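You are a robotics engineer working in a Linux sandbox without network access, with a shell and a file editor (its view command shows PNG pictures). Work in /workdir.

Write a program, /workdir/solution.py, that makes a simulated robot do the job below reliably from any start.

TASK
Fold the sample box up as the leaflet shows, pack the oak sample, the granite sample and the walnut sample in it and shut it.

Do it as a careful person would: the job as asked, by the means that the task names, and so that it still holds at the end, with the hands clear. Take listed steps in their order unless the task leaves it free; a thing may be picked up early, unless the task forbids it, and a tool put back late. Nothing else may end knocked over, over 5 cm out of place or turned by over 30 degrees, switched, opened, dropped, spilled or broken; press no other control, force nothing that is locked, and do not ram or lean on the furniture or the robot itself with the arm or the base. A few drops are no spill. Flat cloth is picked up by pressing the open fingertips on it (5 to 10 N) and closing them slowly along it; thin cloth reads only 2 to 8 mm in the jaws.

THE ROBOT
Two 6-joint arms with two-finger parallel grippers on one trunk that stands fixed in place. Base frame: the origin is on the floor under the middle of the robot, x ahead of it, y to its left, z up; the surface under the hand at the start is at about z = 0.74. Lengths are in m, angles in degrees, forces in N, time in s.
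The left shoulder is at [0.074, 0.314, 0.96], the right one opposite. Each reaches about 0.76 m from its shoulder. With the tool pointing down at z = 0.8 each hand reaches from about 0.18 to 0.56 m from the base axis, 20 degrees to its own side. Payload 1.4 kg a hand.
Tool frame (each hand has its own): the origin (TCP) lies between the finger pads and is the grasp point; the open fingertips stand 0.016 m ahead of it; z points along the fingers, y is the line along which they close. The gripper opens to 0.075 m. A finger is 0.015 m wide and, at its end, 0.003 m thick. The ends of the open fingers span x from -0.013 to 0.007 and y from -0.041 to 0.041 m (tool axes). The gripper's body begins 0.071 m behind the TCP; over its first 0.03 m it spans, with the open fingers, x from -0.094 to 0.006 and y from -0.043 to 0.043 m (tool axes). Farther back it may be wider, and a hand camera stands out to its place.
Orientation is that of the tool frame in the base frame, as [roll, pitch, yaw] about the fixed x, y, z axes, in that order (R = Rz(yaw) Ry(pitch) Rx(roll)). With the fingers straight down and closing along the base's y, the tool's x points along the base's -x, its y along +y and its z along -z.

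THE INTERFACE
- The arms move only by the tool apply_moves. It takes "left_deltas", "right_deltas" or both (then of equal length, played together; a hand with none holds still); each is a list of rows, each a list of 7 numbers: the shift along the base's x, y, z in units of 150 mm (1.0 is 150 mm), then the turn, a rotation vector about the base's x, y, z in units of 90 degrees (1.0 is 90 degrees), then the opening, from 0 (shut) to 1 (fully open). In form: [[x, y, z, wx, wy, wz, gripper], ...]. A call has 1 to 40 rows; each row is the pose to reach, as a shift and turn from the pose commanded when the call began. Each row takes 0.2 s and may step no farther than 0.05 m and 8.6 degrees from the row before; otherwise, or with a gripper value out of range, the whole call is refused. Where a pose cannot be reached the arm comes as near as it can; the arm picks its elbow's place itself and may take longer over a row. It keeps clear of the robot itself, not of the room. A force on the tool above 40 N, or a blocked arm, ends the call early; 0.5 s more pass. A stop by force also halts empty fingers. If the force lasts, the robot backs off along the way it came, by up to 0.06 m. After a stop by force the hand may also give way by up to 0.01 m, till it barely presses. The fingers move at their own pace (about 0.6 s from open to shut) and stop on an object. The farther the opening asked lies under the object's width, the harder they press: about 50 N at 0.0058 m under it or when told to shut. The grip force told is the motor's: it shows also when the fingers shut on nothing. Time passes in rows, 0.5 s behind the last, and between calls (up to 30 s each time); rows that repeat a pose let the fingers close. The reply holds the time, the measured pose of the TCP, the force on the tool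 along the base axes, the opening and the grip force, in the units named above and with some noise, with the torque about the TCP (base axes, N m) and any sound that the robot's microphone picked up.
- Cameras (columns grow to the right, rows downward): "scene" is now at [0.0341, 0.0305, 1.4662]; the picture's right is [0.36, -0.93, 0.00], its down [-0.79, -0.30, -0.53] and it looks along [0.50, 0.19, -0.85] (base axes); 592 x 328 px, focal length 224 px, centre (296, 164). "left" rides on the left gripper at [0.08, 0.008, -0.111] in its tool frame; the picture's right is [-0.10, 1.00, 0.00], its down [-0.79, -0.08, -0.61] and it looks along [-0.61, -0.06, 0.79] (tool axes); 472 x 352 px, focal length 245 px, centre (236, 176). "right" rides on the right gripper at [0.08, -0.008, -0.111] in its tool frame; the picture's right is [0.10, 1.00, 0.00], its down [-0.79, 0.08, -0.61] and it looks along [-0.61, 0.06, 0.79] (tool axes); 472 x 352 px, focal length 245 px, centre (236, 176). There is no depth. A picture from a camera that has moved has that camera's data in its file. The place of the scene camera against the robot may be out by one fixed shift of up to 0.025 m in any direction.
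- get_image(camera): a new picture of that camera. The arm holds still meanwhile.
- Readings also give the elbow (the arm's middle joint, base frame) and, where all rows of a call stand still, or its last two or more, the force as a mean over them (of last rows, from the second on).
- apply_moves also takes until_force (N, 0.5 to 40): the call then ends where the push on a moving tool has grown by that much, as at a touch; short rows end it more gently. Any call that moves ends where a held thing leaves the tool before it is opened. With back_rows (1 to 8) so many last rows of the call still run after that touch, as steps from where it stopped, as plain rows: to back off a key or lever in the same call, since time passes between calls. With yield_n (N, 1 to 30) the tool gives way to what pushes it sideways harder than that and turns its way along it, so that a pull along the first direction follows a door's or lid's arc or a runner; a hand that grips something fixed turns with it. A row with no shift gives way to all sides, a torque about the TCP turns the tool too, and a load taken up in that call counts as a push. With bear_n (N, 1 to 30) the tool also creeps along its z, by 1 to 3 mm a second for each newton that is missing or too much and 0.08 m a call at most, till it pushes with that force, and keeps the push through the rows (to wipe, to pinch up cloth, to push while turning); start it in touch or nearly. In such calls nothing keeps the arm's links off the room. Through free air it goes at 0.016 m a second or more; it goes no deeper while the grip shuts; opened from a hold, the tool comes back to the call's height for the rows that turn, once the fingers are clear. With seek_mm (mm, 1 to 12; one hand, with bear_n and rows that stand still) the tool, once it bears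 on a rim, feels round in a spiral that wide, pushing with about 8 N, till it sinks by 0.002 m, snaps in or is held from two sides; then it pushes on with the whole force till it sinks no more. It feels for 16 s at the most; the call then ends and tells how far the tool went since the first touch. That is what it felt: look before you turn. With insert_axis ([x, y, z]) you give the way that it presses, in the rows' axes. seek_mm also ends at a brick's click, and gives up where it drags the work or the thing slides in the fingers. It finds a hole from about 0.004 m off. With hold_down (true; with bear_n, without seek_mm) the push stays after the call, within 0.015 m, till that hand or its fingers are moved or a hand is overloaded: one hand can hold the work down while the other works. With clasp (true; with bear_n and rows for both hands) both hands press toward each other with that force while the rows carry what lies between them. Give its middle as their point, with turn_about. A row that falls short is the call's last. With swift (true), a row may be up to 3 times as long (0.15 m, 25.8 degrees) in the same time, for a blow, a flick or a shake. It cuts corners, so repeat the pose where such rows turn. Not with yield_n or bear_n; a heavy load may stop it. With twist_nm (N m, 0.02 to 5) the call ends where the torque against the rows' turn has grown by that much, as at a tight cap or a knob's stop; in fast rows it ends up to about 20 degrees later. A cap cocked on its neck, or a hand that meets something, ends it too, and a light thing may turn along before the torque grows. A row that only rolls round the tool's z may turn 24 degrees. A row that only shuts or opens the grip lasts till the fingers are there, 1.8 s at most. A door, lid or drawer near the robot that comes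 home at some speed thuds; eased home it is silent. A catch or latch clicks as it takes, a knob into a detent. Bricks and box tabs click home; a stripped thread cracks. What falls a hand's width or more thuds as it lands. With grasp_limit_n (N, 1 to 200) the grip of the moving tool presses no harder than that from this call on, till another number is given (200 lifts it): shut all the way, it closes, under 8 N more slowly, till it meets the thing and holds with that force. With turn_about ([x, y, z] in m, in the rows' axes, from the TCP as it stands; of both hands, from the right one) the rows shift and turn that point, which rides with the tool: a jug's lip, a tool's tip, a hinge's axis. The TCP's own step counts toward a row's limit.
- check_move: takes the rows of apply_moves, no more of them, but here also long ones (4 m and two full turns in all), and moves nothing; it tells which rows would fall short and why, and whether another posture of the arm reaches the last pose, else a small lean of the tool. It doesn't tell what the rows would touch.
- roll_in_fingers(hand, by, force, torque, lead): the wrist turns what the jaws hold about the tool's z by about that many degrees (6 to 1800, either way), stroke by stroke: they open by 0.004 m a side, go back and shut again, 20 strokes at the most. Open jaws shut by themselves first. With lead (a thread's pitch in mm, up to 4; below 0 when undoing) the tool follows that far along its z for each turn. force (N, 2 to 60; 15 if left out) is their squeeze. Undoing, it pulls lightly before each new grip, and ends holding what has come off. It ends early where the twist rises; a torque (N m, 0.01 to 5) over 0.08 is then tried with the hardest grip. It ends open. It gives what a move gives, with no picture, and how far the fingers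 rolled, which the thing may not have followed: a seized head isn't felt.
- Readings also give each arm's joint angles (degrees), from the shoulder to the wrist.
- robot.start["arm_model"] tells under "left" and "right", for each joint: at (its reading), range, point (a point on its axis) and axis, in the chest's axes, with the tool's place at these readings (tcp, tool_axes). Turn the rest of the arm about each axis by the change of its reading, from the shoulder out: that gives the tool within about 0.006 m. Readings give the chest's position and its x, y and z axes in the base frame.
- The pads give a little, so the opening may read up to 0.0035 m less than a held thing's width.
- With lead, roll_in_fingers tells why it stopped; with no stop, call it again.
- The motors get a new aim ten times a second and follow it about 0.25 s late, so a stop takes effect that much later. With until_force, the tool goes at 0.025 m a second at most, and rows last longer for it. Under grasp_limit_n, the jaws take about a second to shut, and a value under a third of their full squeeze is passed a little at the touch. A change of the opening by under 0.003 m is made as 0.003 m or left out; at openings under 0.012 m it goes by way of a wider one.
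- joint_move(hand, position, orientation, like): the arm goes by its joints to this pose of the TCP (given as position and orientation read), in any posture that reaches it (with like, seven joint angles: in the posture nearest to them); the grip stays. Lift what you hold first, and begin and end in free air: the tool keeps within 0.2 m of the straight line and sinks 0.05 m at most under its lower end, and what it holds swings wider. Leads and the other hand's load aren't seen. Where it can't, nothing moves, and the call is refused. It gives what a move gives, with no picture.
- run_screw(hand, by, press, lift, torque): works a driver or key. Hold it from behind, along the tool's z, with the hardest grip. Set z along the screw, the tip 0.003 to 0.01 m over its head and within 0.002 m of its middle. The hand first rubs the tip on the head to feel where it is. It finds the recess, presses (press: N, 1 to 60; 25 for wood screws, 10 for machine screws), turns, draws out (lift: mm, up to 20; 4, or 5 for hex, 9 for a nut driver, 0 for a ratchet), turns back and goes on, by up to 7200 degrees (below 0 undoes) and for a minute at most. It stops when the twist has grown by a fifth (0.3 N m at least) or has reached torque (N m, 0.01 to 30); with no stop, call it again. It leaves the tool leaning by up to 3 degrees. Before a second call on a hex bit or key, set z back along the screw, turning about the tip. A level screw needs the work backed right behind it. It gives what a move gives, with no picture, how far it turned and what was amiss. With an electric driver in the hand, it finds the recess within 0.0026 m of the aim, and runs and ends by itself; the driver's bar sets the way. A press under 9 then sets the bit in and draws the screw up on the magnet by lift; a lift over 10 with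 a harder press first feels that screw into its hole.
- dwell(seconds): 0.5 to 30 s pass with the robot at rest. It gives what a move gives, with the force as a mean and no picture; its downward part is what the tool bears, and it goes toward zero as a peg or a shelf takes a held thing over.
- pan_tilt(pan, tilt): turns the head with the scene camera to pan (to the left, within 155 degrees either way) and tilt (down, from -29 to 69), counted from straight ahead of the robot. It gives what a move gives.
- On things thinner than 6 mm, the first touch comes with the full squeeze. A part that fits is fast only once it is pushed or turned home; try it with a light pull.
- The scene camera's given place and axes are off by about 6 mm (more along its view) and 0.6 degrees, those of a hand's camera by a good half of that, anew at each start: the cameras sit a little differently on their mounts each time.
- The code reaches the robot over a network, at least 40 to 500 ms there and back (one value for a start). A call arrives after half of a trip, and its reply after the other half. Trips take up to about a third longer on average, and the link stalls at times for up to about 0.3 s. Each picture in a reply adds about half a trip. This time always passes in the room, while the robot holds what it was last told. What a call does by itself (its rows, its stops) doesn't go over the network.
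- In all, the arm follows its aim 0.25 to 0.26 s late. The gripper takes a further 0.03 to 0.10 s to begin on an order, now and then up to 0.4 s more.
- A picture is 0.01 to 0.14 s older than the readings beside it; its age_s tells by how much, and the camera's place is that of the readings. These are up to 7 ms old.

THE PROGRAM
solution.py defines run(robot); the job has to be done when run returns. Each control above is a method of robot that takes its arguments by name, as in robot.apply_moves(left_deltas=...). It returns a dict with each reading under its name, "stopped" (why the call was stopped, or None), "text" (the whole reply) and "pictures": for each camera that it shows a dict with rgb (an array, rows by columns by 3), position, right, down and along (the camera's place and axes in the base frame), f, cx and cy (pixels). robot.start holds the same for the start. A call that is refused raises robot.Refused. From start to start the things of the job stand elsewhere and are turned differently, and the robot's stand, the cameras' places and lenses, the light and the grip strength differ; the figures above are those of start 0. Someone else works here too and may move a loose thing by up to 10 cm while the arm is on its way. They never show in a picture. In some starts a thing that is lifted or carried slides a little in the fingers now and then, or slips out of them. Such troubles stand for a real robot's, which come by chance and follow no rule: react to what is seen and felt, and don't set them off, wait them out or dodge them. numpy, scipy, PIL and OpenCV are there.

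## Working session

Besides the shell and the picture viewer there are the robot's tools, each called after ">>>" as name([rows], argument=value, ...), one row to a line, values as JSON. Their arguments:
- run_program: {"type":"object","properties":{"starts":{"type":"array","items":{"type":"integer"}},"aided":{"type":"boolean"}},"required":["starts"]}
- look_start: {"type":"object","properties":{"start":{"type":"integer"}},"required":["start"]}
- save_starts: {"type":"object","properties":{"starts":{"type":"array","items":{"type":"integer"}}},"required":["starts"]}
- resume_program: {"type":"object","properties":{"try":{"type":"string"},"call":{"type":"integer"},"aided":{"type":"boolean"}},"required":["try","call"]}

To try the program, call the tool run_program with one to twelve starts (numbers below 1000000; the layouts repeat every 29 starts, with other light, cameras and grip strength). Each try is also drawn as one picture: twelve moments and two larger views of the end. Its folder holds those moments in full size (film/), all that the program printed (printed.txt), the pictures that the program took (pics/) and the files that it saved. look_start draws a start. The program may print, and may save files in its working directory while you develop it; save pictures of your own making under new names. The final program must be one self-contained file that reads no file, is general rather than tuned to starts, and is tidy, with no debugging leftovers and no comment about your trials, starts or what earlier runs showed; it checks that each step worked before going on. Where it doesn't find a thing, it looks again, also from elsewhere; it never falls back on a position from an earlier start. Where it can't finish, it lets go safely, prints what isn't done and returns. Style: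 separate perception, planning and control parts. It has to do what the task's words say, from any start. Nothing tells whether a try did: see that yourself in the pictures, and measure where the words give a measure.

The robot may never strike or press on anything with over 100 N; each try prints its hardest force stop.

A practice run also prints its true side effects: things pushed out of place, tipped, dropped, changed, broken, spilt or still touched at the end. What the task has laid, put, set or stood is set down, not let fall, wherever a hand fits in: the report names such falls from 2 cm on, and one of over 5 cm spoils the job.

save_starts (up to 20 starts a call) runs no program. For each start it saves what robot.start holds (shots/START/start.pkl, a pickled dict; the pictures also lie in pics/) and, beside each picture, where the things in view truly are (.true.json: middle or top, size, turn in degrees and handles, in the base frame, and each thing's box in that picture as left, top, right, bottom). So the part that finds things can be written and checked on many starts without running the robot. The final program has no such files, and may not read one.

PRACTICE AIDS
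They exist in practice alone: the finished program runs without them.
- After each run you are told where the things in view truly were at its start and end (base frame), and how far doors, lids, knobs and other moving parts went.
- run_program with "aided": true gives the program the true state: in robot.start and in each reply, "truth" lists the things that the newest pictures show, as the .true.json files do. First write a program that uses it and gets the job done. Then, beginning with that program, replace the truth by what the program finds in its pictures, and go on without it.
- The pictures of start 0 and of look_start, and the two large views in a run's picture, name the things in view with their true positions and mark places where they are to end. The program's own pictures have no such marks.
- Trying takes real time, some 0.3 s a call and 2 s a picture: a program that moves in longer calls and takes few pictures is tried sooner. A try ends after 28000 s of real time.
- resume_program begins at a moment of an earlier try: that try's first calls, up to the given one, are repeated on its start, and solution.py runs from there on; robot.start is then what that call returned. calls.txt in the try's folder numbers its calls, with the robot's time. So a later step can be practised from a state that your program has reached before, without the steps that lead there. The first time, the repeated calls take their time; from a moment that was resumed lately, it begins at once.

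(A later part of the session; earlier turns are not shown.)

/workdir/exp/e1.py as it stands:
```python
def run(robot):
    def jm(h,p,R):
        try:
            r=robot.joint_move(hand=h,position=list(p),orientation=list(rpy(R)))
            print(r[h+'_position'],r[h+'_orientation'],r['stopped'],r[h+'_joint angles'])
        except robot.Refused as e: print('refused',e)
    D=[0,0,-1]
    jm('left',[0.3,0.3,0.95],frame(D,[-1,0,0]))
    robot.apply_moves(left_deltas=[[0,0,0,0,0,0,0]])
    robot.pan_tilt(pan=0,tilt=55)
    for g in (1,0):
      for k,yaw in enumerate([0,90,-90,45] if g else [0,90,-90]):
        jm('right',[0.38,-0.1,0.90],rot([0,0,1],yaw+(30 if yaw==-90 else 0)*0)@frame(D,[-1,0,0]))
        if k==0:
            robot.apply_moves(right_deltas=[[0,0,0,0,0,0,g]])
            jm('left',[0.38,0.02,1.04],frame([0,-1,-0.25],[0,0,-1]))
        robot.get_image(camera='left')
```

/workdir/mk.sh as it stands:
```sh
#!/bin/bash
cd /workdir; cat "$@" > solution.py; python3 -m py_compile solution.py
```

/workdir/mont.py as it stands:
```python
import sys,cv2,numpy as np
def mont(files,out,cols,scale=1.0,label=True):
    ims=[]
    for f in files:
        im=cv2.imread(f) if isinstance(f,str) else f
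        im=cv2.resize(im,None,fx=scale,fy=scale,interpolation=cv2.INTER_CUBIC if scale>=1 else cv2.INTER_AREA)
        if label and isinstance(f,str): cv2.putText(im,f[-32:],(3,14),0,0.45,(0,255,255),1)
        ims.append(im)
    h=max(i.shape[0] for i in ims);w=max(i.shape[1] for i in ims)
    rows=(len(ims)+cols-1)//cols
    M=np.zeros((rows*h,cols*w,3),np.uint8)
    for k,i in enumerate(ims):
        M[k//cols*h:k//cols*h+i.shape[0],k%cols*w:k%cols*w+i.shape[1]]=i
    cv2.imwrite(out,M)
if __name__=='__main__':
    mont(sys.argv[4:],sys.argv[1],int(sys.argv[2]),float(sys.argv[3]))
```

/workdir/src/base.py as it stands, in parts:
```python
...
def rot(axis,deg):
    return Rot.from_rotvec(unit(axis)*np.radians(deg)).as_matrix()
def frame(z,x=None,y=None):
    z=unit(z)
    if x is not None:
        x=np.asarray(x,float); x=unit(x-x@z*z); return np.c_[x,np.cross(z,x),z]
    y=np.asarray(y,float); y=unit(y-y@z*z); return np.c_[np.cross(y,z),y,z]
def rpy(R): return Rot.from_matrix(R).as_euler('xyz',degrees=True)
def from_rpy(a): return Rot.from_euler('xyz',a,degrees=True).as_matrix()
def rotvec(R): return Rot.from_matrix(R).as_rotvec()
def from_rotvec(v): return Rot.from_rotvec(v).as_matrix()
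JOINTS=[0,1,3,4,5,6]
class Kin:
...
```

View /workdir/v/a.png

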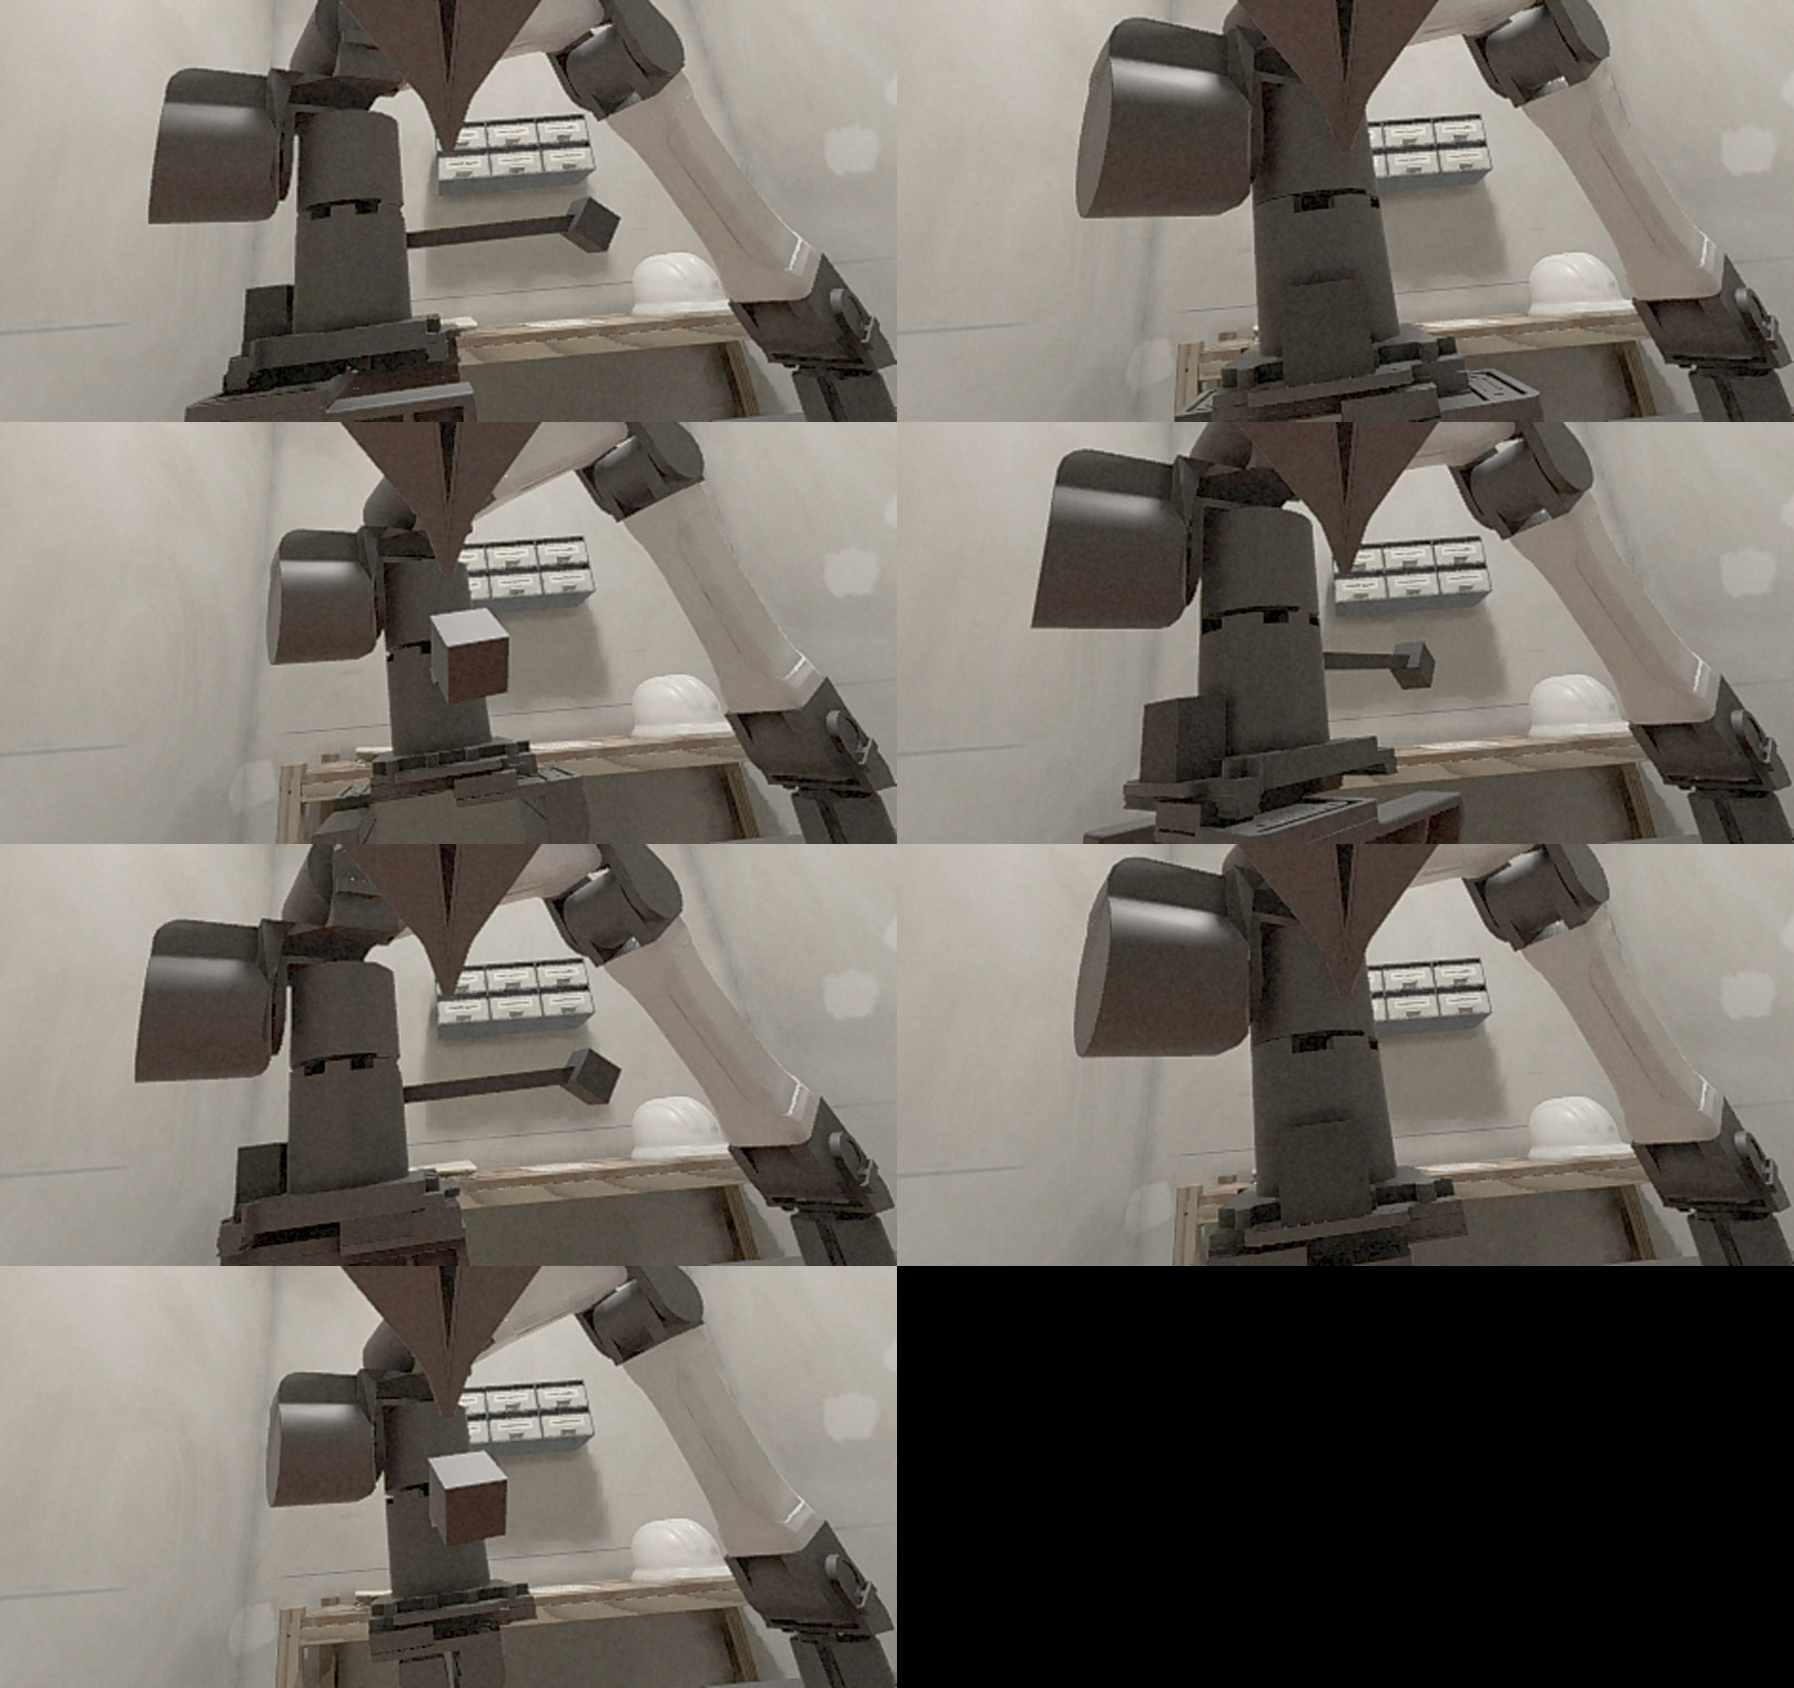

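```bash
cd /workdir; sed -i 's/\[0.38,-0.1,0.90\]/[0.33,-0.1,0.985]/; s/\[0.38,0.02,1.04\]/[0.35,0.0,1.06]/; s/frame(\[0,-1,-0.25\]/frame([0,-1,-0.3]/' exp/e1.py; ./mk.sh src/base.py exp/e1.py
```

```text
(no output)
```

>>> run_program(starts=[11])

```text
start 11: the program ran to its end; ended at 17 s after 21 calls; force stops 0; side effects: none; picture: runs/006_start11/film.png
truly, at the start (base frame, m): sample box middle [0.44, -0.333, 0.741], turned -81.0 degrees; oak sample middle [0.531, -0.064, 0.758], turned -2.0 degrees; sample box inside top [0.441, -0.333, 0.743], turned -81.0 degrees; granite sample middle [0.534, 0.042, 0.758], turned -2.0 degrees; walnut sample middle [0.537, 0.148, 0.758], turned -2.0 degrees; sample box left front ear middle [0.319, -0.224, 0.741], turned to -0.0 degrees (shut 90.0, open 0.0); sample box wall top middle [0.312, -0.352, 0.741], turned to -0.0 degrees (shut 90.0, open 0.0); sample box inner wall middle [0.285, -0.356, 0.741], turned to -0.0 degrees (shut 90.0, open 0.0); sample box front wall middle [0.34, -0.348, 0.741], turned to -0.0 degrees (shut 90.0, open 0.0); sample box left side middle [0.421, -0.208, 0.741], turned to 0.0 degrees (shut 90.0, open 0.0); sample box right front ear middle [0.357, -0.473, 0.741], turned to -0.0 degrees (shut 90.0, open 0.0); sample box left back ear middle [0.52, -0.193, 0.741], turned to 0.0 degrees (shut 90.0, open 0.0); sample box back wall middle [0.54, -0.318, 0.741], turned to -0.0 degrees (shut 90.0, open 0.0); sample box right side middle [0.459, -0.458, 0.741], turned to 0.0 degrees (shut 90.0, open 0.0); orange work t-shirt middle [0.337, 0.073, 0.751], its own corners (two of the hem, then the upper outer ends) [[0.292, 0.23, 0.749], [0.384, 0.23,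 0.75], [0.437, 0.128, 0.75], [0.236, 0.128, 0.75]], the middle of its top edge [0.337, 0.256, 0.742], 28% lying open; sample box leaflet middle [0.704, 0.41, 0.875], turned -90.0 degrees
truly, at the end (base frame, m): sample box middle [0.44, -0.333, 0.741], turned -81.0 degrees; oak sample middle [0.531, -0.064, 0.758], turned -2.0 degrees; sample box inside top [0.441, -0.333, 0.743], turned -81.0 degrees; granite sample middle [0.534, 0.042, 0.758], turned -2.0 degrees; walnut sample middle [0.537, 0.148, 0.758], turned -2.0 degrees; sample box left front ear middle [0.319, -0.224, 0.741], turned to -0.0 degrees (shut 90.0, open 0.0); sample box left side middle [0.421, -0.208, 0.741], turned to 0.0 degrees (shut 90.0, open 0.0); orange work t-shirt middle [0.337, 0.073, 0.751], its own corners (two of the hem, then the upper outer ends) [[0.292, 0.23, 0.749], [0.384, 0.23, 0.75], [0.437, 0.128, 0.75], [0.236, 0.128, 0.75]], the middle of its top edge [0.337, 0.256, 0.742], 28% lying open; sample box left back ear middle [0.52, -0.193, 0.741], turned to 0.0 degrees (shut 90.0, open 0.0); sample box front wall middle [0.34, -0.348, 0.741], turned to -0.0 degrees (shut 90.0, open 0.0); sample box wall top middle [0.312, -0.352, 0.741], turned to -0.0 degrees (shut 90.0, open 0.0); sample board middle [0.534, 0.042, 0.744], turned -2.0 degrees; sample box inner wall middle [0.285, -0.356, 0.741], turned to -0.0 degrees (shut 90.0, open 0.0); sample box back wall middle [0.54, -0.318, 0.741], turned to -0.0 degrees (shut 90.0, open 0.0); sample box left lid wing middle [0.62, -0.188, 0.741], turned to 0.0 degrees (shut 90.0, open 0.0); sample box lid middle [0.635, -0.303, 0.741], turned to 0.0 degrees (shut 90.0, open 0.0)
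truly, parts that move: sample box left front ear turns from 90 (shut) to 0 (open) degrees: -0 at the start, -0 to -0 on the way, -0 at the end; sample box wall top turns from 90 (shut) to 0 (open) degrees: -0 at the start, -0 to -0 on the way, -0 at the end; sample box inner wall turns from 90 (shut) to 0 (open) degrees: -0 at the start, -0 to -0 on the way, -0 at the end; sample box front wall turns from 90 (shut) to 0 (open) degrees: -0 at the start, -0 to -0 on the way, -0 at the end; sample box left side turns from 90 (shut) to 0 (open) degrees: 0 at the start, 0 to 0 on the way, 0 at the end; sample box right front ear turns from 90 (shut) to 0 (open) degrees: -0 at the start, -0 to -0 on the way, -0 at the end; sample box left back ear turns from 90 (shut) to 0 (open) degrees: 0 at the start, 0 to 0 on the way, 0 at the end; sample box back wall turns from 90 (shut) to 0 (open) degrees: -0 at the start, -0 to -0 on the way, -0 at the end
[0.3021, 0.3018, 0.95] [179.7, -0.2, 179.7] None [-0.2, 3.6, 0.0, 107.7, 68.8, 90.3, -0.4]
[0.3293, -0.1018, 0.987] [179.4, 0.3, -179.9] None [32.2, 21.5, 0.0, 77.3, 80.7, 89.6, 32.1]
[0.3539, 0.0017, 1.0582] [-177.8, 72.9, 93.2] None [27.5, -0.6, 0.0, 112.3, 11.1, 32.9, -27.8]
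refused it found no way there; nothing moved
refused it found no way there; nothing moved
refused it found no way there; nothing moved
[0.3289, -0.1003, 0.9867] [179.3, 0.3, -179.7] None [32.4, 21.6, 0.0, 77.2, 80.6, 89.6, 32.1]
[0.3522, 0.0006, 1.0578] [-177.7, 72.9, 93.0] None [27.8, -0.6, 0.0, 112.4, 11.1, 32.8, -27.8]
refused it found no way there; nothing moved
refused it found no way there; nothing moved
```

```bash
cd /workdir; R=$(ls -d runs/* | tail -1); python3 - <<E
import glob,cv2
from mont import mont
fs=sorted(glob.glob('$R/pics/*_left.png'))[1:]
ims=[cv2.imread(f)[::-1,::-1][130:,80:400].copy() for f in fs]
import numpy as np
ims=[(255*(i/255.)**0.55).astype('u1') for i in ims]
mont(ims,'v/a.png',3,1.9)
E
```

```text
(no output)
```

View /workdir/v/a.png

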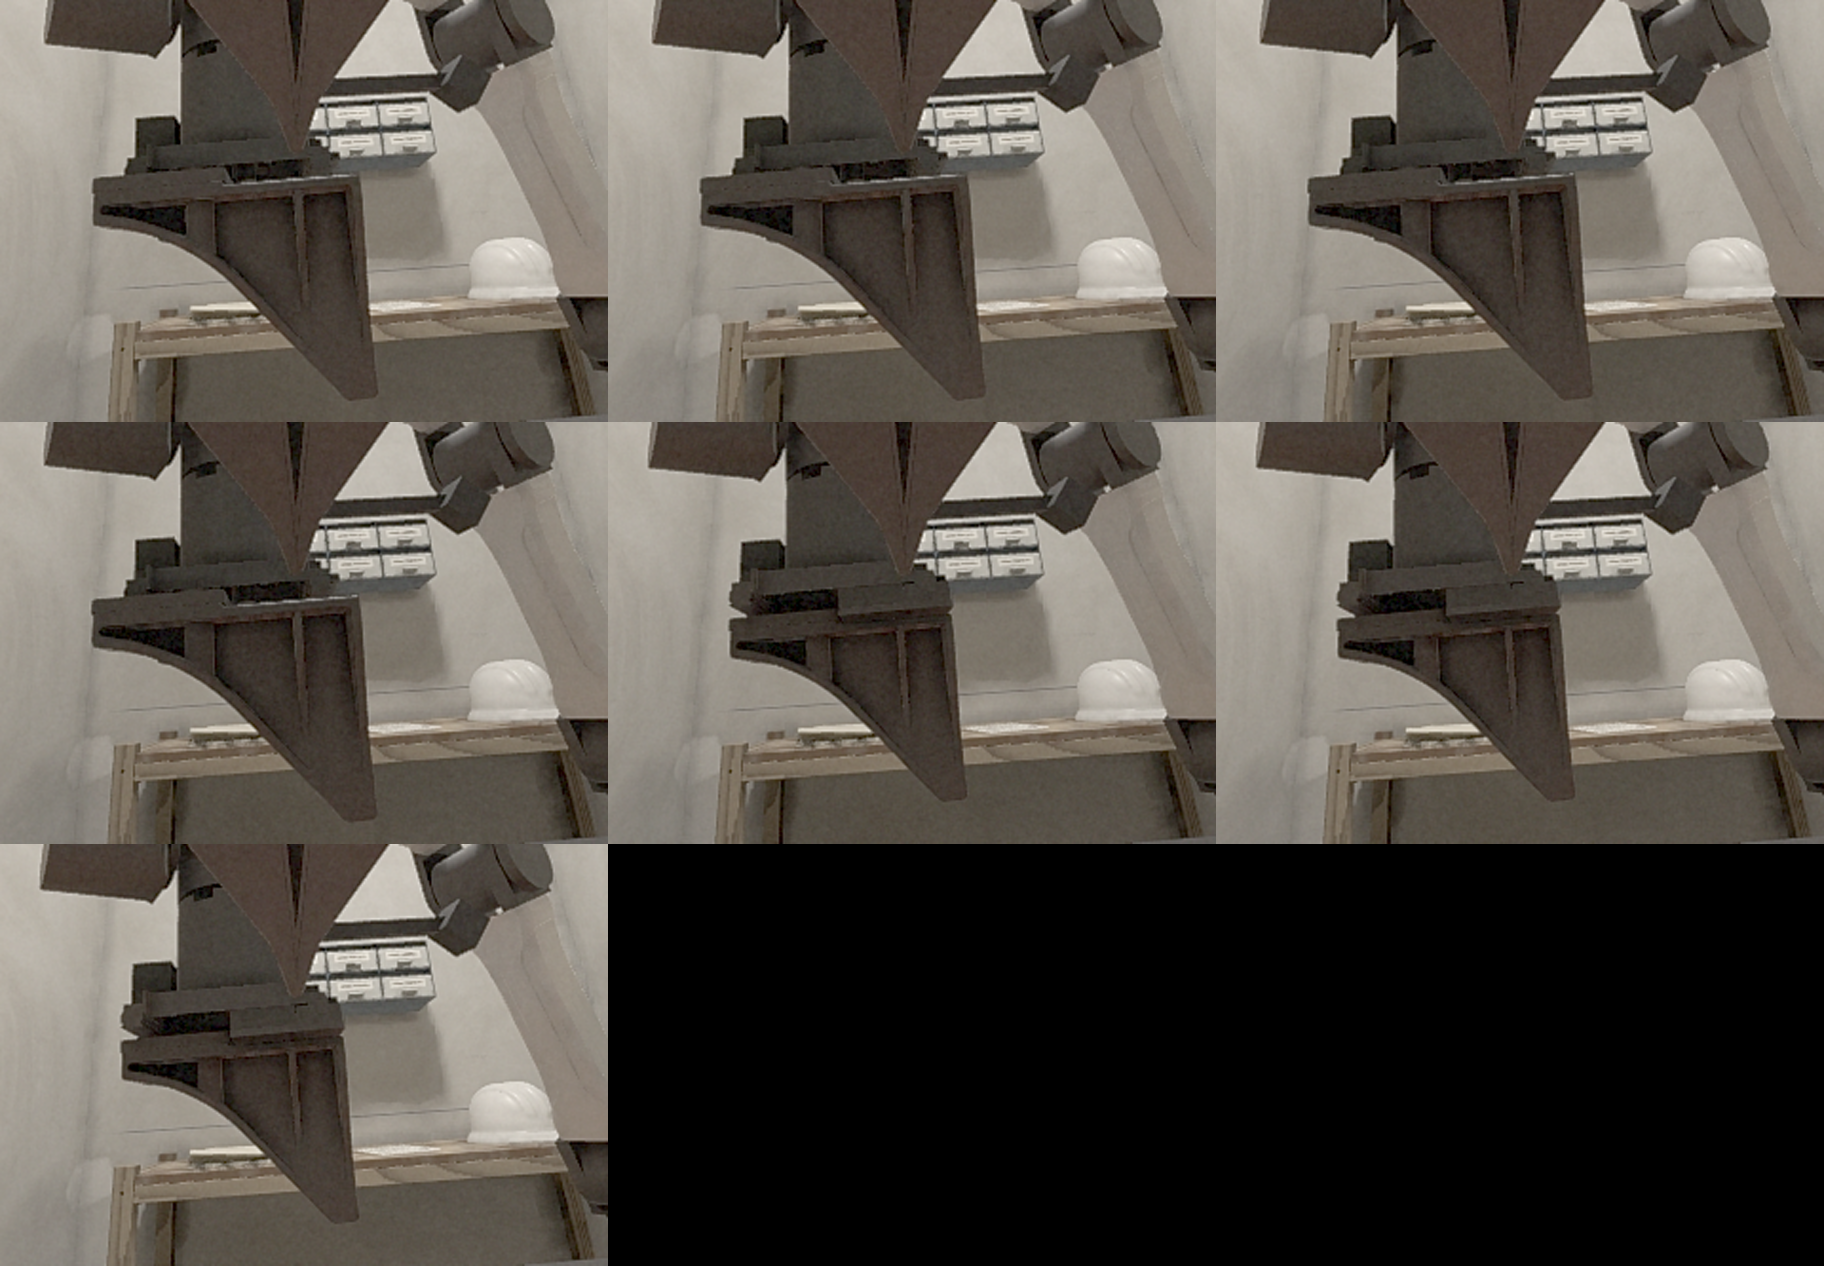

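```bash
cd /workdir; python3 - <<'E'
exec(open('/workdir/src/base.py').read())
import json,glob
def rect(f,org,a,b,ext,S=6000):
    cam=json.load(open(f[:-4]+'.json'));im=cv2.imread(f);im=(255*(im/255.)**0.55).astype('u1')
    u=np.arange(ext[0],ext[1],1/S);v=np.arange(ext[2],ext[3],1/S)
    U,V=np.meshgrid(u,v)
    P=org+U[...,None]*a+V[...,None]*b-cam['position']
    d=P@cam['along'];mx=cam['cx']+cam['f']*(P@cam['right'])/d-.5;my=cam['cy']+cam['f']*(P@cam['down'])/d-.5
    o=cv2.remap(im,mx.astype('f4'),my.astype('f4'),cv2.INTER_CUBIC)
    for t in np.arange(-0.2,0.2,0.01):
        x=int((t-ext[0])*S);cv2.line(o,(x,0),(x,o.shape[0]),(0,160,160),1);cv2.putText(o,'%d'%round(t*1000),(x,12),0,.45,(0,255,255))
        x=int((t-ext[2])*S);cv2.line(o,(0,x),(o.shape[1],x),(0,160,160),1);cv2.putText(o,'%d'%round(t*1000),(0,x),0,.45,(0,255,255))
    return o
fs=sorted(glob.glob('runs/006_start11/pics/*_left.png'))
R=from_rpy([179.3,0.3,-179.7]);p=np.array([0.3289,-0.1003,0.9867])
a=rect(fs[-1],p+R[:,1]*0.008,R[:,0],R[:,2],(-0.11,0.03,-0.09,0.03))
R=from_rpy([-177.7,72.9,93.0]);p=np.array([0.3522,0.0006,1.0578])
b=rect(fs[-1],p+R[:,0]*0.005,R[:,1],R[:,2],(-0.07,0.07,-0.09,0.03))
cv2.imwrite('v/a.png',np.hstack([a[:720,:840],b[:720,:840]]))
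E
```

```text
(no output)
```

View /workdir/v/a.png

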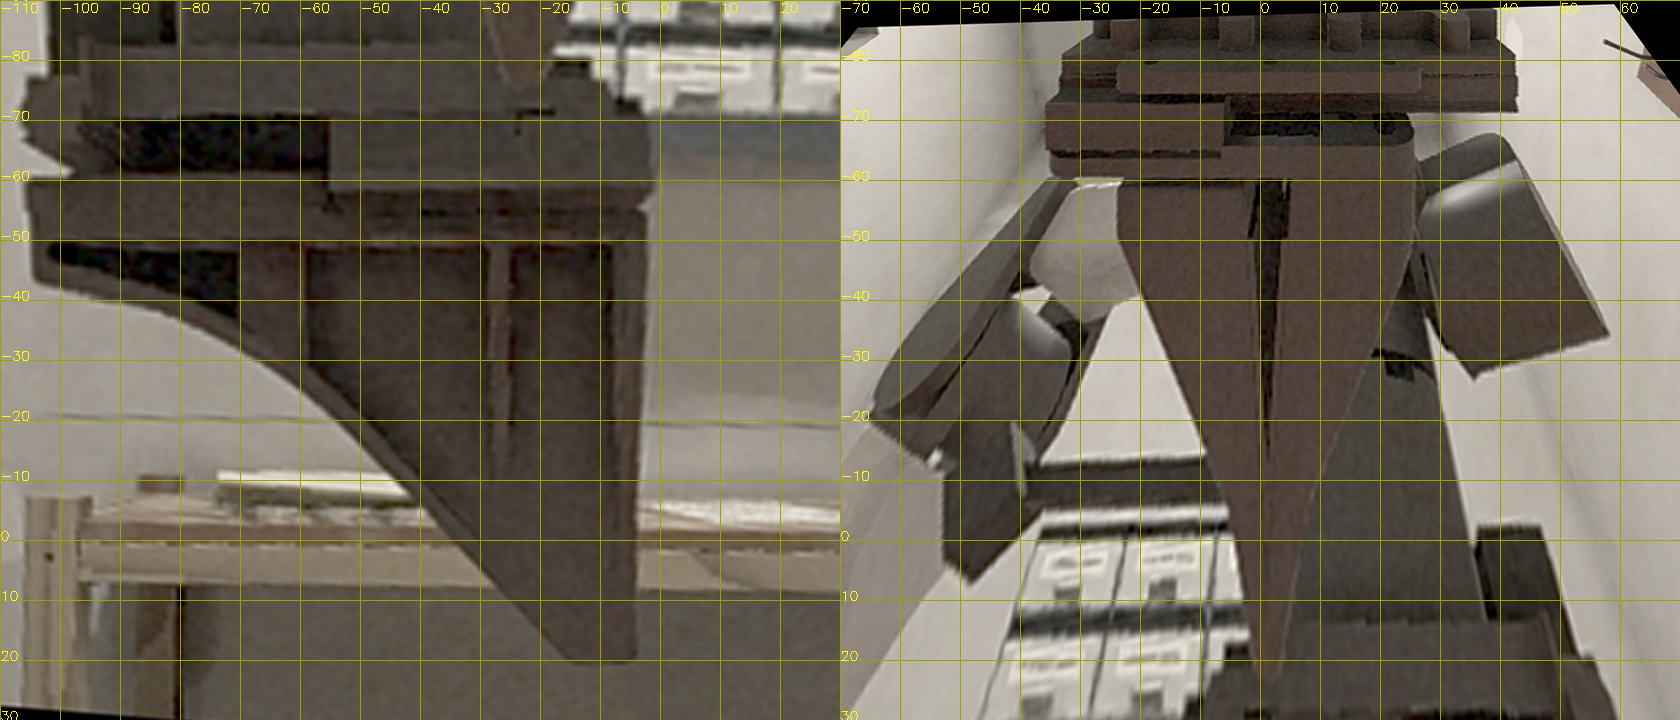

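```bash
cd /workdir; cat > src/mot.py <<'E'
from scipy.spatial.transform import Slerp
TIP=np.array([0,0,0.016])
UP=np.array([0,0,1.])
class Arm:
    def __init__(s,name,start):
        s.name=name; s.kin=Kin(start['arm_model'][name])
        s.read(start); s.cp=s.p.copy(); s.cR=s.R.copy(); s.g=1.0
    def read(s,r):
        n=s.name
        s.p=np.array(r[n+'_position']); s.R=from_rpy(r[n+'_orientation']); s.f=np.array(r.get(n+'_mean force',r[n+'_ft_force']))
        s.w=r[n+'_gripper_width']; s.q=np.array(r[n+'_joint angles'])[JOINTS]; s.gf=r[n+'_grip_force']
class Rig:
    def __init__(s,robot):
        s.robot=robot; s.last=robot.start; s.truth=robot.start.get('truth')
        s.L=Arm('left',robot.start); s.Rt=Arm('right',robot.start); s.n=0
    def take(s,r):
        s.n+=1
        if 'left_position' in r:
            s.last=r; s.L.read(r); s.Rt.read(r)
        if r.get('truth'): s.truth=r['truth']
        return r
    def image(s,cam):
        return s.take(s.robot.get_image(camera=cam))['pictures'][cam]
    def head(s,pan,tilt): s.take(s.robot.pan_tilt(pan=pan,tilt=tilt))
    def jmove(s,a,p,R):
        s.take(s.robot.joint_move(hand=a.name,position=[float(x) for x in p],orientation=[float(x) for x in rpy(R)]))
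        a.cp=np.array(p,float); a.cR=R.copy()
    def rows(s,a,ways,step,turn):
        out=[];p0,R0,g0=a.cp,a.cR,a.g
        for w in ways:
            p,R=np.asarray(w[0],float),w[1]; g=w[2] if len(w)>2 else g0
            rv=rotvec(R@R0.T)
            n=int(max(1,np.ceil(np.linalg.norm(p-p0)/step-1e-6),np.ceil(np.degrees(np.linalg.norm(rv))/turn-1e-6)))
            for k in range(1,n+1):
                out.append((p0+(p-p0)*k/n,from_rotvec(rv*k/n)@R0,g0+(g-g0)*k/n))
            p0,R0,g0=p,R,g
        return out
    def move(s,paths,step=0.03,turn=7.5,hold=0,**kw):
        rows={a:s.rows(a,w,step,turn) for a,w in paths.items()}
        n=max(len(r) for r in rows.values())+hold
        for r in rows.values(): r+= [r[-1]]*(n-len(r))
        for i in range(0,n,40):
            args={a.name+'_deltas':[[*map(float,(p-a.cp)/0.15),*map(float,rotvec(R@a.cR.T)/(np.pi/2)),float(g)] for p,R,g in r[i:i+40]] for a,r in rows.items()}
            res=s.take(s.robot.apply_moves(**args,**kw))
            for a,r in rows.items():
                a.cp,a.cR,a.g=r[i:i+40][-1]
            if res['stopped']:
                print('  stopped:',res['stopped'])
                for a in rows: a.cp,a.cR=a.p.copy(),a.R.copy()
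                break
        ex=[l for l in res['text'].split('\n') if not l.startswith(('left_','right_','chest','head','clock','left joints','right joints'))]
        if ex: print('  says:',ex)
        return res
    def T(s,name):
        for t in s.truth or []:
            if t['name']==name: return t
    def box(s):
        b=s.T('sample box'); c=np.array(b['centre']); c[2]=0.74
        l,r=s.T('sample box left side'),s.T('sample box right side')
        yaw=b['yaw']+90
        if l and r:
            d=np.array(l['pivot'])-r['pivot']; yaw=np.degrees(np.arctan2(d[1],d[0]))-90
        return c,rot(UP,yaw)
    def angles(s):
        ab=lambda n:''.join(w[0] for w in n.split()[2:]).upper()
        b=s.T('sample box')
        return (f"box {b['centre']} {b['yaw']+90} t{b['tilt']} " if b else '')+' '.join(f"{ab(t['name'])}={t['now']:.0f}" for t in s.truth or [] if 'now' in t and abs(t['now'])>0.6)
    def log(s,tag,*arms):
        c,B=s.box()
        t=''
        for a in arms:
            t+=f" | {a.name[0]} tip {np.round(B.T@(a.p+a.R@TIP-c)*1000).astype(int)} err {np.round(B.T@(a.p-a.cp)*1000).astype(int)} F {np.round(B.T@a.f,1)} w{a.w*1000:.0f}"
        print(f"[{s.n}] {tag}: {s.angles()}{t}")
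E
cat > exp/e2.py <<'E'
def run(robot):
    g=Rig(robot);L,Rr=g.L,g.Rt
    D=np.array([0,0,-1.])
    g.jmove(Rr,[0.2,-0.5,1.0],frame(D,[-1,0,0]))
    g.head(-25,55); g.image('scene')
    c,B=g.box(); u,v=B[:,0],B[:,1]
    W=lambda a,b,h: c+B@np.array([a,b,h])/1000
    RL=frame([0.35,-0.55,-0.85],x=[-0.5,0.8,0])
    def tp(P,R,off=(0,0,0.016)): return P-R@np.array(off)
    g.move({L:[(L.cp,L.cR,0)]})
    g.jmove(L,tp(W(0,60,100),RL),RL)
    g.log('above',L)
    for h in (30,15,5,0,-5,-10,-15,-20):
        g.move({L:[(tp(W(0,60,h),RL),RL)]},hold=2); g.log(f'L h{h}',L)
        if h in (15,-20): g.image('left')
    RR=rot(u,25)@frame(D,x=-u)
    print('tool z',RR[:,2],'y',RR[:,1])
    off=(0,-0.0375,0.016)
    g.jmove(Rr,tp(W(0,-175,60),RR,off),RR)
    for h in (20,5,0,-5,-10):
        g.move({Rr:[(tp(W(0,-175,h),RR,off),RR)]},hold=2); g.log(f'R h{h}',Rr)
    g.image('right')
    for b,h in [(-160,-8),(-150,-8),(-140,-8),(-130,-8),(-130,0),(-130,8),(-128,16),(-120,25),(-110,30)]:
        g.move({Rr:[(tp(W(0,b,h),RR,off),RR)]},hold=2,step=0.005); g.log(f'R {b} {h}',Rr)
        if (b,h) in [(-130,-8),(-130,8),(-110,30)]: g.image('right')
    g.image('scene')
E
./mk.sh src/base.py src/mot.py exp/e2.py
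cat > last.sh <<'E'
#!/bin/bash
# montage of the pictures of the last run: last.sh cols scale [skip]
cd /workdir; R=${RUN:-$(ls -d runs/* | tail -1)}; echo $R
python3 - <<P
import glob,cv2,numpy as np
from mont import mont
fs=[f for f in sorted(glob.glob('$R/pics/*.png')) if not f.split('/')[-1].startswith('000')]
fs=fs[${3:-0}:][:${4:-12}]
ims=[]
for f in fs:
    i=cv2.imread(f)
    if 'scene' not in f: i=i[::-1,::-1]
    else: i=i[:,60:532]
    i=(255*(i/255.)**0.75).astype('u1').copy()
    cv2.putText(i,f.split('/')[-1][:-4],(3,14),0,0.5,(0,255,255),1);ims.append(i)
mont(ims,'v/a.png',${1:-3},${2:-1.2})
P
E
chmod +x last.sh
```

```text
(no output)
```

>>> run_program(starts=[4], aided=true)

```text
start 4: the program ran to its end; ended at 46 s after 35 calls; force stops 0; side effects: sample box is still touched; picture: runs/007_start4/film.png
truly, at the start (base frame, m): sample box middle [0.455, -0.202, 0.741], turned -80.0 degrees; oak sample middle [0.58, 0.24, 0.758], turned -178.0 degrees; sample box inside top [0.456, -0.201, 0.743], turned -80.0 degrees; granite sample middle [0.583, 0.134, 0.758], turned -178.0 degrees; walnut sample middle [0.587, 0.028, 0.758], turned -178.0 degrees; sample box front wall middle [0.355, -0.219, 0.741], turned to -0.0 degrees (shut 90.0, open 0.0); sample box wall top middle [0.327, -0.223, 0.741], turned to -0.0 degrees (shut 90.0, open 0.0); sample box inner wall middle [0.301, -0.228, 0.741], turned to -0.0 degrees (shut 90.0, open 0.0); orange work t-shirt middle [0.387, 0.173, 0.751], its own corners (two of the hem, then the upper outer ends) [[0.342, 0.33, 0.749], [0.434, 0.33, 0.75], [0.487, 0.228, 0.75], [0.286, 0.228, 0.75]], the middle of its top edge [0.387, 0.356, 0.742], 28% lying open; sample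 box right front ear middle [0.375, -0.343, 0.741], turned to -0.0 degrees (shut 90.0, open 0.0); sample box right side middle [0.476, -0.326, 0.741], turned to 0.0 degrees (shut 90.0, open 0.0); sample box left front ear middle [0.332, -0.095, 0.741], turned to -0.0 degrees (shut 90.0, open 0.0); sample box left side middle [0.433, -0.077, 0.741], turned to 0.0 degrees (shut 90.0, open 0.0); sample box back wall middle [0.555, -0.184, 0.741], turned to -0.0 degrees (shut 90.0, open 0.0); sample box right back ear middle [0.575, -0.309, 0.741], turned to 0.0 degrees (shut 90.0, open 0.0); sample box left back ear middle [0.533, -0.06, 0.741], turned to 0.0 degrees (shut 90.0, open 0.0)
truly, at the end (base frame, m): sample box middle [0.461, -0.209, 0.741], turned -80.0 degrees; sample box inside top [0.463, -0.209, 0.743], turned -80.0 degrees; granite sample middle [0.583, 0.134, 0.758], turned -178.0 degrees; walnut sample middle [0.587, 0.028, 0.758], turned -178.0 degrees; sample box left side middle [0.44, -0.085, 0.742], turned to 0.0 degrees (shut 90.0, open 0.0); sample box right side middle [0.483, -0.334, 0.742], turned to 0.8 degrees (shut 90.0, open 0.0); sample box left back ear middle [0.539, -0.068, 0.742], turned to 0.0 degrees (shut 90.0, open 0.0); sample box right front ear middle [0.382, -0.351, 0.742], turned to 0.0 degrees (shut 90.0, open 0.0); sample box left front ear middle [0.339, -0.102, 0.742], turned to 0.0 degrees (shut 90.0, open 0.0); sample box back wall middle [0.561, -0.192, 0.741], turned to 0.0 degrees (shut 90.0, open 0.0); sample box right back ear middle [0.582, -0.316, 0.742], turned to 0.0 degrees (shut 90.0, open 0.0); sample box front wall middle [0.361, -0.226, 0.742], turned to 0.0 degrees (shut 90.0, open 0.0); sample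 box wall top middle [0.334, -0.231, 0.742], turned to -0.0 degrees (shut 90.0, open 0.0); sample box inner wall middle [0.307, -0.236, 0.742], turned to -0.0 degrees (shut 90.0, open 0.0); sample box left lid wing middle [0.639, -0.061, 0.742], turned to 0.0 degrees (shut 90.0, open 0.0); sample box lid middle [0.656, -0.176, 0.741], turned to -0.0 degrees (shut 90.0, open 0.0)
truly, parts that move: sample box front wall turns from 90 (shut) to 0 (open) degrees: -0 at the start, -0 to -0 on the way, 0 at the end; sample box wall top turns from 90 (shut) to 0 (open) degrees: -0 at the start, -0 to -0 on the way, -0 at the end; sample box inner wall turns from 90 (shut) to 0 (open) degrees: -0 at the start, -0 to -0 on the way, -0 at the end; sample box right front ear turns from 90 (shut) to 0 (open) degrees: -0 at the start, -0 to -0 on the way, 0 at the end; sample box right side turns from 90 (shut) to 0 (open) degrees: 0 at the start, 0 to 4 on the way, 0.8 at the end; sample box left front ear turns from 90 (shut) to 0 (open) degrees: -0 at the start, -0 to -0 on the way, 0 at the end; sample box left side turns from 90 (shut) to 0 (open) degrees: 0 at the start, 0 to 0 on the way, 0 at the end; sample box back wall turns from 90 (shut) to 0 (open) degrees: -0 at the start, -0 to -0 on the way, 0 at the end
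 box [0.455, -0.202, 0.741] 10.0 t0  | l tip [ 2 57 39] err [ 1 -3  9] F [ 0.2 -0.   1.8] w0
[7] L h15: box [0.455, -0.202, 0.741] 10.0 t0  | l tip [ 1 58 23] err [ 1 -2  8] F [ 0.1 -0.4  2.1] w0
[9] L h5: box [0.455, -0.202, 0.741] 10.0 t0  | l tip [ 3 56 17] err [ 3 -4 12] F [ 0.4 -0.8  2.7] w0
[10] L h0: box [0.455, -0.202, 0.741] 10.0 t0  | l tip [ 4 55 17] err [ 3 -5 17] F [-1.4  1.8  4.1] w0
[11] L h-5: box [0.456, -0.203, 0.741] 10.0 t0  | l tip [ 4 54 17] err [ 5 -7 21] F [-1.2  1.5  5.4] w0
[12] L h-10: box [0.457, -0.204, 0.741] 10.0 t0  | l tip [ 4 54 17] err [ 5 -8 26] F [-3.8  5.5  6.9] w0
[13] L h-15: box [0.459, -0.206, 0.741] 10.0 t0  | l tip [ 4 54 16] err [  6 -10  31] F [-5.2  7.9  8.2] w0
[14] L h-20: box [0.46, -0.208, 0.741] 10.0 t0  | l tip [ 5 53 16] err [  8 -13  36] F [-4.9  6.9  8.9] w0
tool z [-0.0708  0.4166 -0.9063] y [-0.1519  0.8935  0.4226]
[17] R h20: box [0.461, -0.209, 0.741] 10.0 t0  | r tip [  -4 -135   43] err [ 1 -2  7] F [-0.7  0.5  1.6] w75
[18] R h5: box [0.461, -0.209, 0.741] 10.0 t0  | r tip [  -3 -135   27] err [ 2 -2  7] F [ 0.1 -0.4  1.8] w75
[19] R h0: box [0.461, -0.209, 0.741] 10.0 t0  | r tip [  -3 -135   22] err [ 1 -2  6] F [-0.8  0.3  1.4] w75
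[20] R h-5: box [0.461, -0.209, 0.741] 10.0 t0  | r tip [  -3 -135   17] err [ 2 -2  6] F [ 0.1 -0.   2. ] w75
[21] R h-10: box [0.461, -0.209, 0.741] 10.0 t0  | r tip [  -3 -136   16] err [ 1 -2 10] F [-3.6  1.5  3.8] w75
[23] R -160 -8: box [0.461, -0.209, 0.741] 10.0 t0  | r tip [  -1 -133   16] err [  3 -14   8] F [ 5.4 -6.   3.9] w75
[24] R -150 -8: box [0.461, -0.209, 0.741] 10.0 t0  | r tip [  -1 -130   15] err [  3 -21   7] F [ 6.1 -7.4  3.5] w75
[25] R -140 -8: box [0.461, -0.209, 0.741] 10.0 t0  | r tip [   0 -122   14] err [  4 -23   7] F [ 4.8 -6.8  4.1] w75
[26] R -130 -8: box [0.461, -0.209, 0.741] 10.0 t0  | r tip [   0 -113   15] err [  5 -24   7] F [ 5.4 -7.9  3.5] w75
[28] R -130 0: box [0.461, -0.209, 0.741] 10.0 t0  | r tip [   0 -113   15] err [  5 -24   0] F [ 2.5 -5.9  0.7] w75
[29] R -130 8: box [0.461, -0.209, 0.741] 10.0 t0  | r tip [   0 -113   15] err [  5 -24  -8] F [ 2.9 -5.8 -1.8] w75
[31] R -128 16: box [0.461, -0.209, 0.741] 10.0 t0 RS=4 | r tip [   0 -113   19] err [  5 -25 -12] F [ 5.1 -7.1 -3.4] w75
[32] R -120 25: box [0.461, -0.209, 0.741] 10.0 t0 RS=1 | r tip [ -4 -82  34] err [ 1 -3 -6] F [ 5.7 -2.7 -1.6] w75
[33] R -110 30: box [0.461, -0.209, 0.741] 10.0 t0 RS=1 | r tip [ -8 -71  40] err [-3 -3 -6] F [ 6.8 -3.4 -1.4] w75
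```

```bash
cd /workdir; ./last.sh; cat $(ls -d runs/* | tail -1)/printed.txt
```

```text
runs/007_start4
[5] above: box [0.455, -0.202, 0.741] 10.0 t0  | l tip [ -1  66 101] err [-1  6  1] F [-6.5  9.  -0.2] w0
[6] L h30: box [0.455, -0.202, 0.741] 10.0 t0  | l tip [ 2 57 39] err [ 1 -3  9] F [ 0.2 -0.   1.8] w0
[7] L h15: box [0.455, -0.202, 0.741] 10.0 t0  | l tip [ 1 58 23] err [ 1 -2  8] F [ 0.1 -0.4  2.1] w0
[9] L h5: box [0.455, -0.202, 0.741] 10.0 t0  | l tip [ 3 56 17] err [ 3 -4 12] F [ 0.4 -0.8  2.7] w0
[10] L h0: box [0.455, -0.202, 0.741] 10.0 t0  | l tip [ 4 55 17] err [ 3 -5 17] F [-1.4  1.8  4.1] w0
[11] L h-5: box [0.456, -0.203, 0.741] 10.0 t0  | l tip [ 4 54 17] err [ 5 -7 21] F [-1.2  1.5  5.4] w0
[12] L h-10: box [0.457, -0.204, 0.741] 10.0 t0  | l tip [ 4 54 17] err [ 5 -8 26] F [-3.8  5.5  6.9] w0
[13] L h-15: box [0.459, -0.206, 0.741] 10.0 t0  | l tip [ 4 54 16] err [  6 -10  31] F [-5.2  7.9  8.2] w0
[14] L h-20: box [0.46, -0.208, 0.741] 10.0 t0  | l tip [ 5 53 16] err [  8 -13  36] F [-4.9  6.9  8.9] w0
tool z [-0.0708  0.4166 -0.9063] y [-0.1519  0.8935  0.4226]
[17] R h20: box [0.461, -0.209, 0.741] 10.0 t0  | r tip [  -4 -135   43] err [ 1 -2  7] F [-0.7  0.5  1.6] w75
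[18] R h5: box [0.461, -0.209, 0.741] 10.0 t0  | r tip [  -3 -135   27] err [ 2 -2  7] F [ 0.1 -0.4  1.8] w75
[19] R h0: box [0.461, -0.209, 0.741] 10.0 t0  | r tip [  -3 -135   22] err [ 1 -2  6] F [-0.8  0.3  1.4] w75
[20] R h-5: box [0.461, -0.209, 0.741] 10.0 t0  | r tip [  -3 -135   17] err [ 2 -2  6] F [ 0.1 -0.   2. ] w75
[21] R h-10: box [0.461, -0.209, 0.741] 10.0 t0  | r tip [  -3 -136   16] err [ 1 -2 10] F [-3.6  1.5  3.8] w75
[23] R -160 -8: box [0.461, -0.209, 0.741] 10.0 t0  | r tip [  -1 -133   16] err [  3 -14   8] F [ 5.4 -6.   3.9] w75
[24] R -150 -8: box [0.461, -0.209, 0.741] 10.0 t0  | r tip [  -1 -130   15] err [  3 -21   7] F [ 6.1 -7.4  3.5] w75
[25] R -140 -8: box [0.461, -0.209, 0.741] 10.0 t0  | r tip [   0 -122   14] err [  4 -23   7] F [ 4.8 -6.8  4.1] w75
[26] R -130 -8: box [0.461, -0.209, 0.741] 10.0 t0  | r tip [   0 -113   15] err [  5 -24   7] F [ 5.4 -7.9  3.5] w75
[28] R -130 0: box [0.461, -0.209, 0.741] 10.0 t0  | r tip [   0 -113   15] err [  5 -24   0] F [ 2.5 -5.9  0.7] w75
[29] R -130 8: box [0.461, -0.209, 0.741] 10.0 t0  | r tip [   0 -113   15] err [  5 -24  -8] F [ 2.9 -5.8 -1.8] w75
[31] R -128 16: box [0.461, -0.209, 0.741] 10.0 t0 RS=4 | r tip [   0 -113   19] err [  5 -25 -12] F [ 5.1 -7.1 -3.4] w75
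[32] R -120 25: box [0.461, -0.209, 0.741] 10.0 t0 RS=1 | r tip [ -4 -82  34] err [ 1 -3 -6] F [ 5.7 -2.7 -1.6] w75
[33] R -110 30: box [0.461, -0.209, 0.741] 10.0 t0 RS=1 | r tip [ -8 -71  40] err [-3 -3 -6] F [ 6.8 -3.4 -1.4] w75
```

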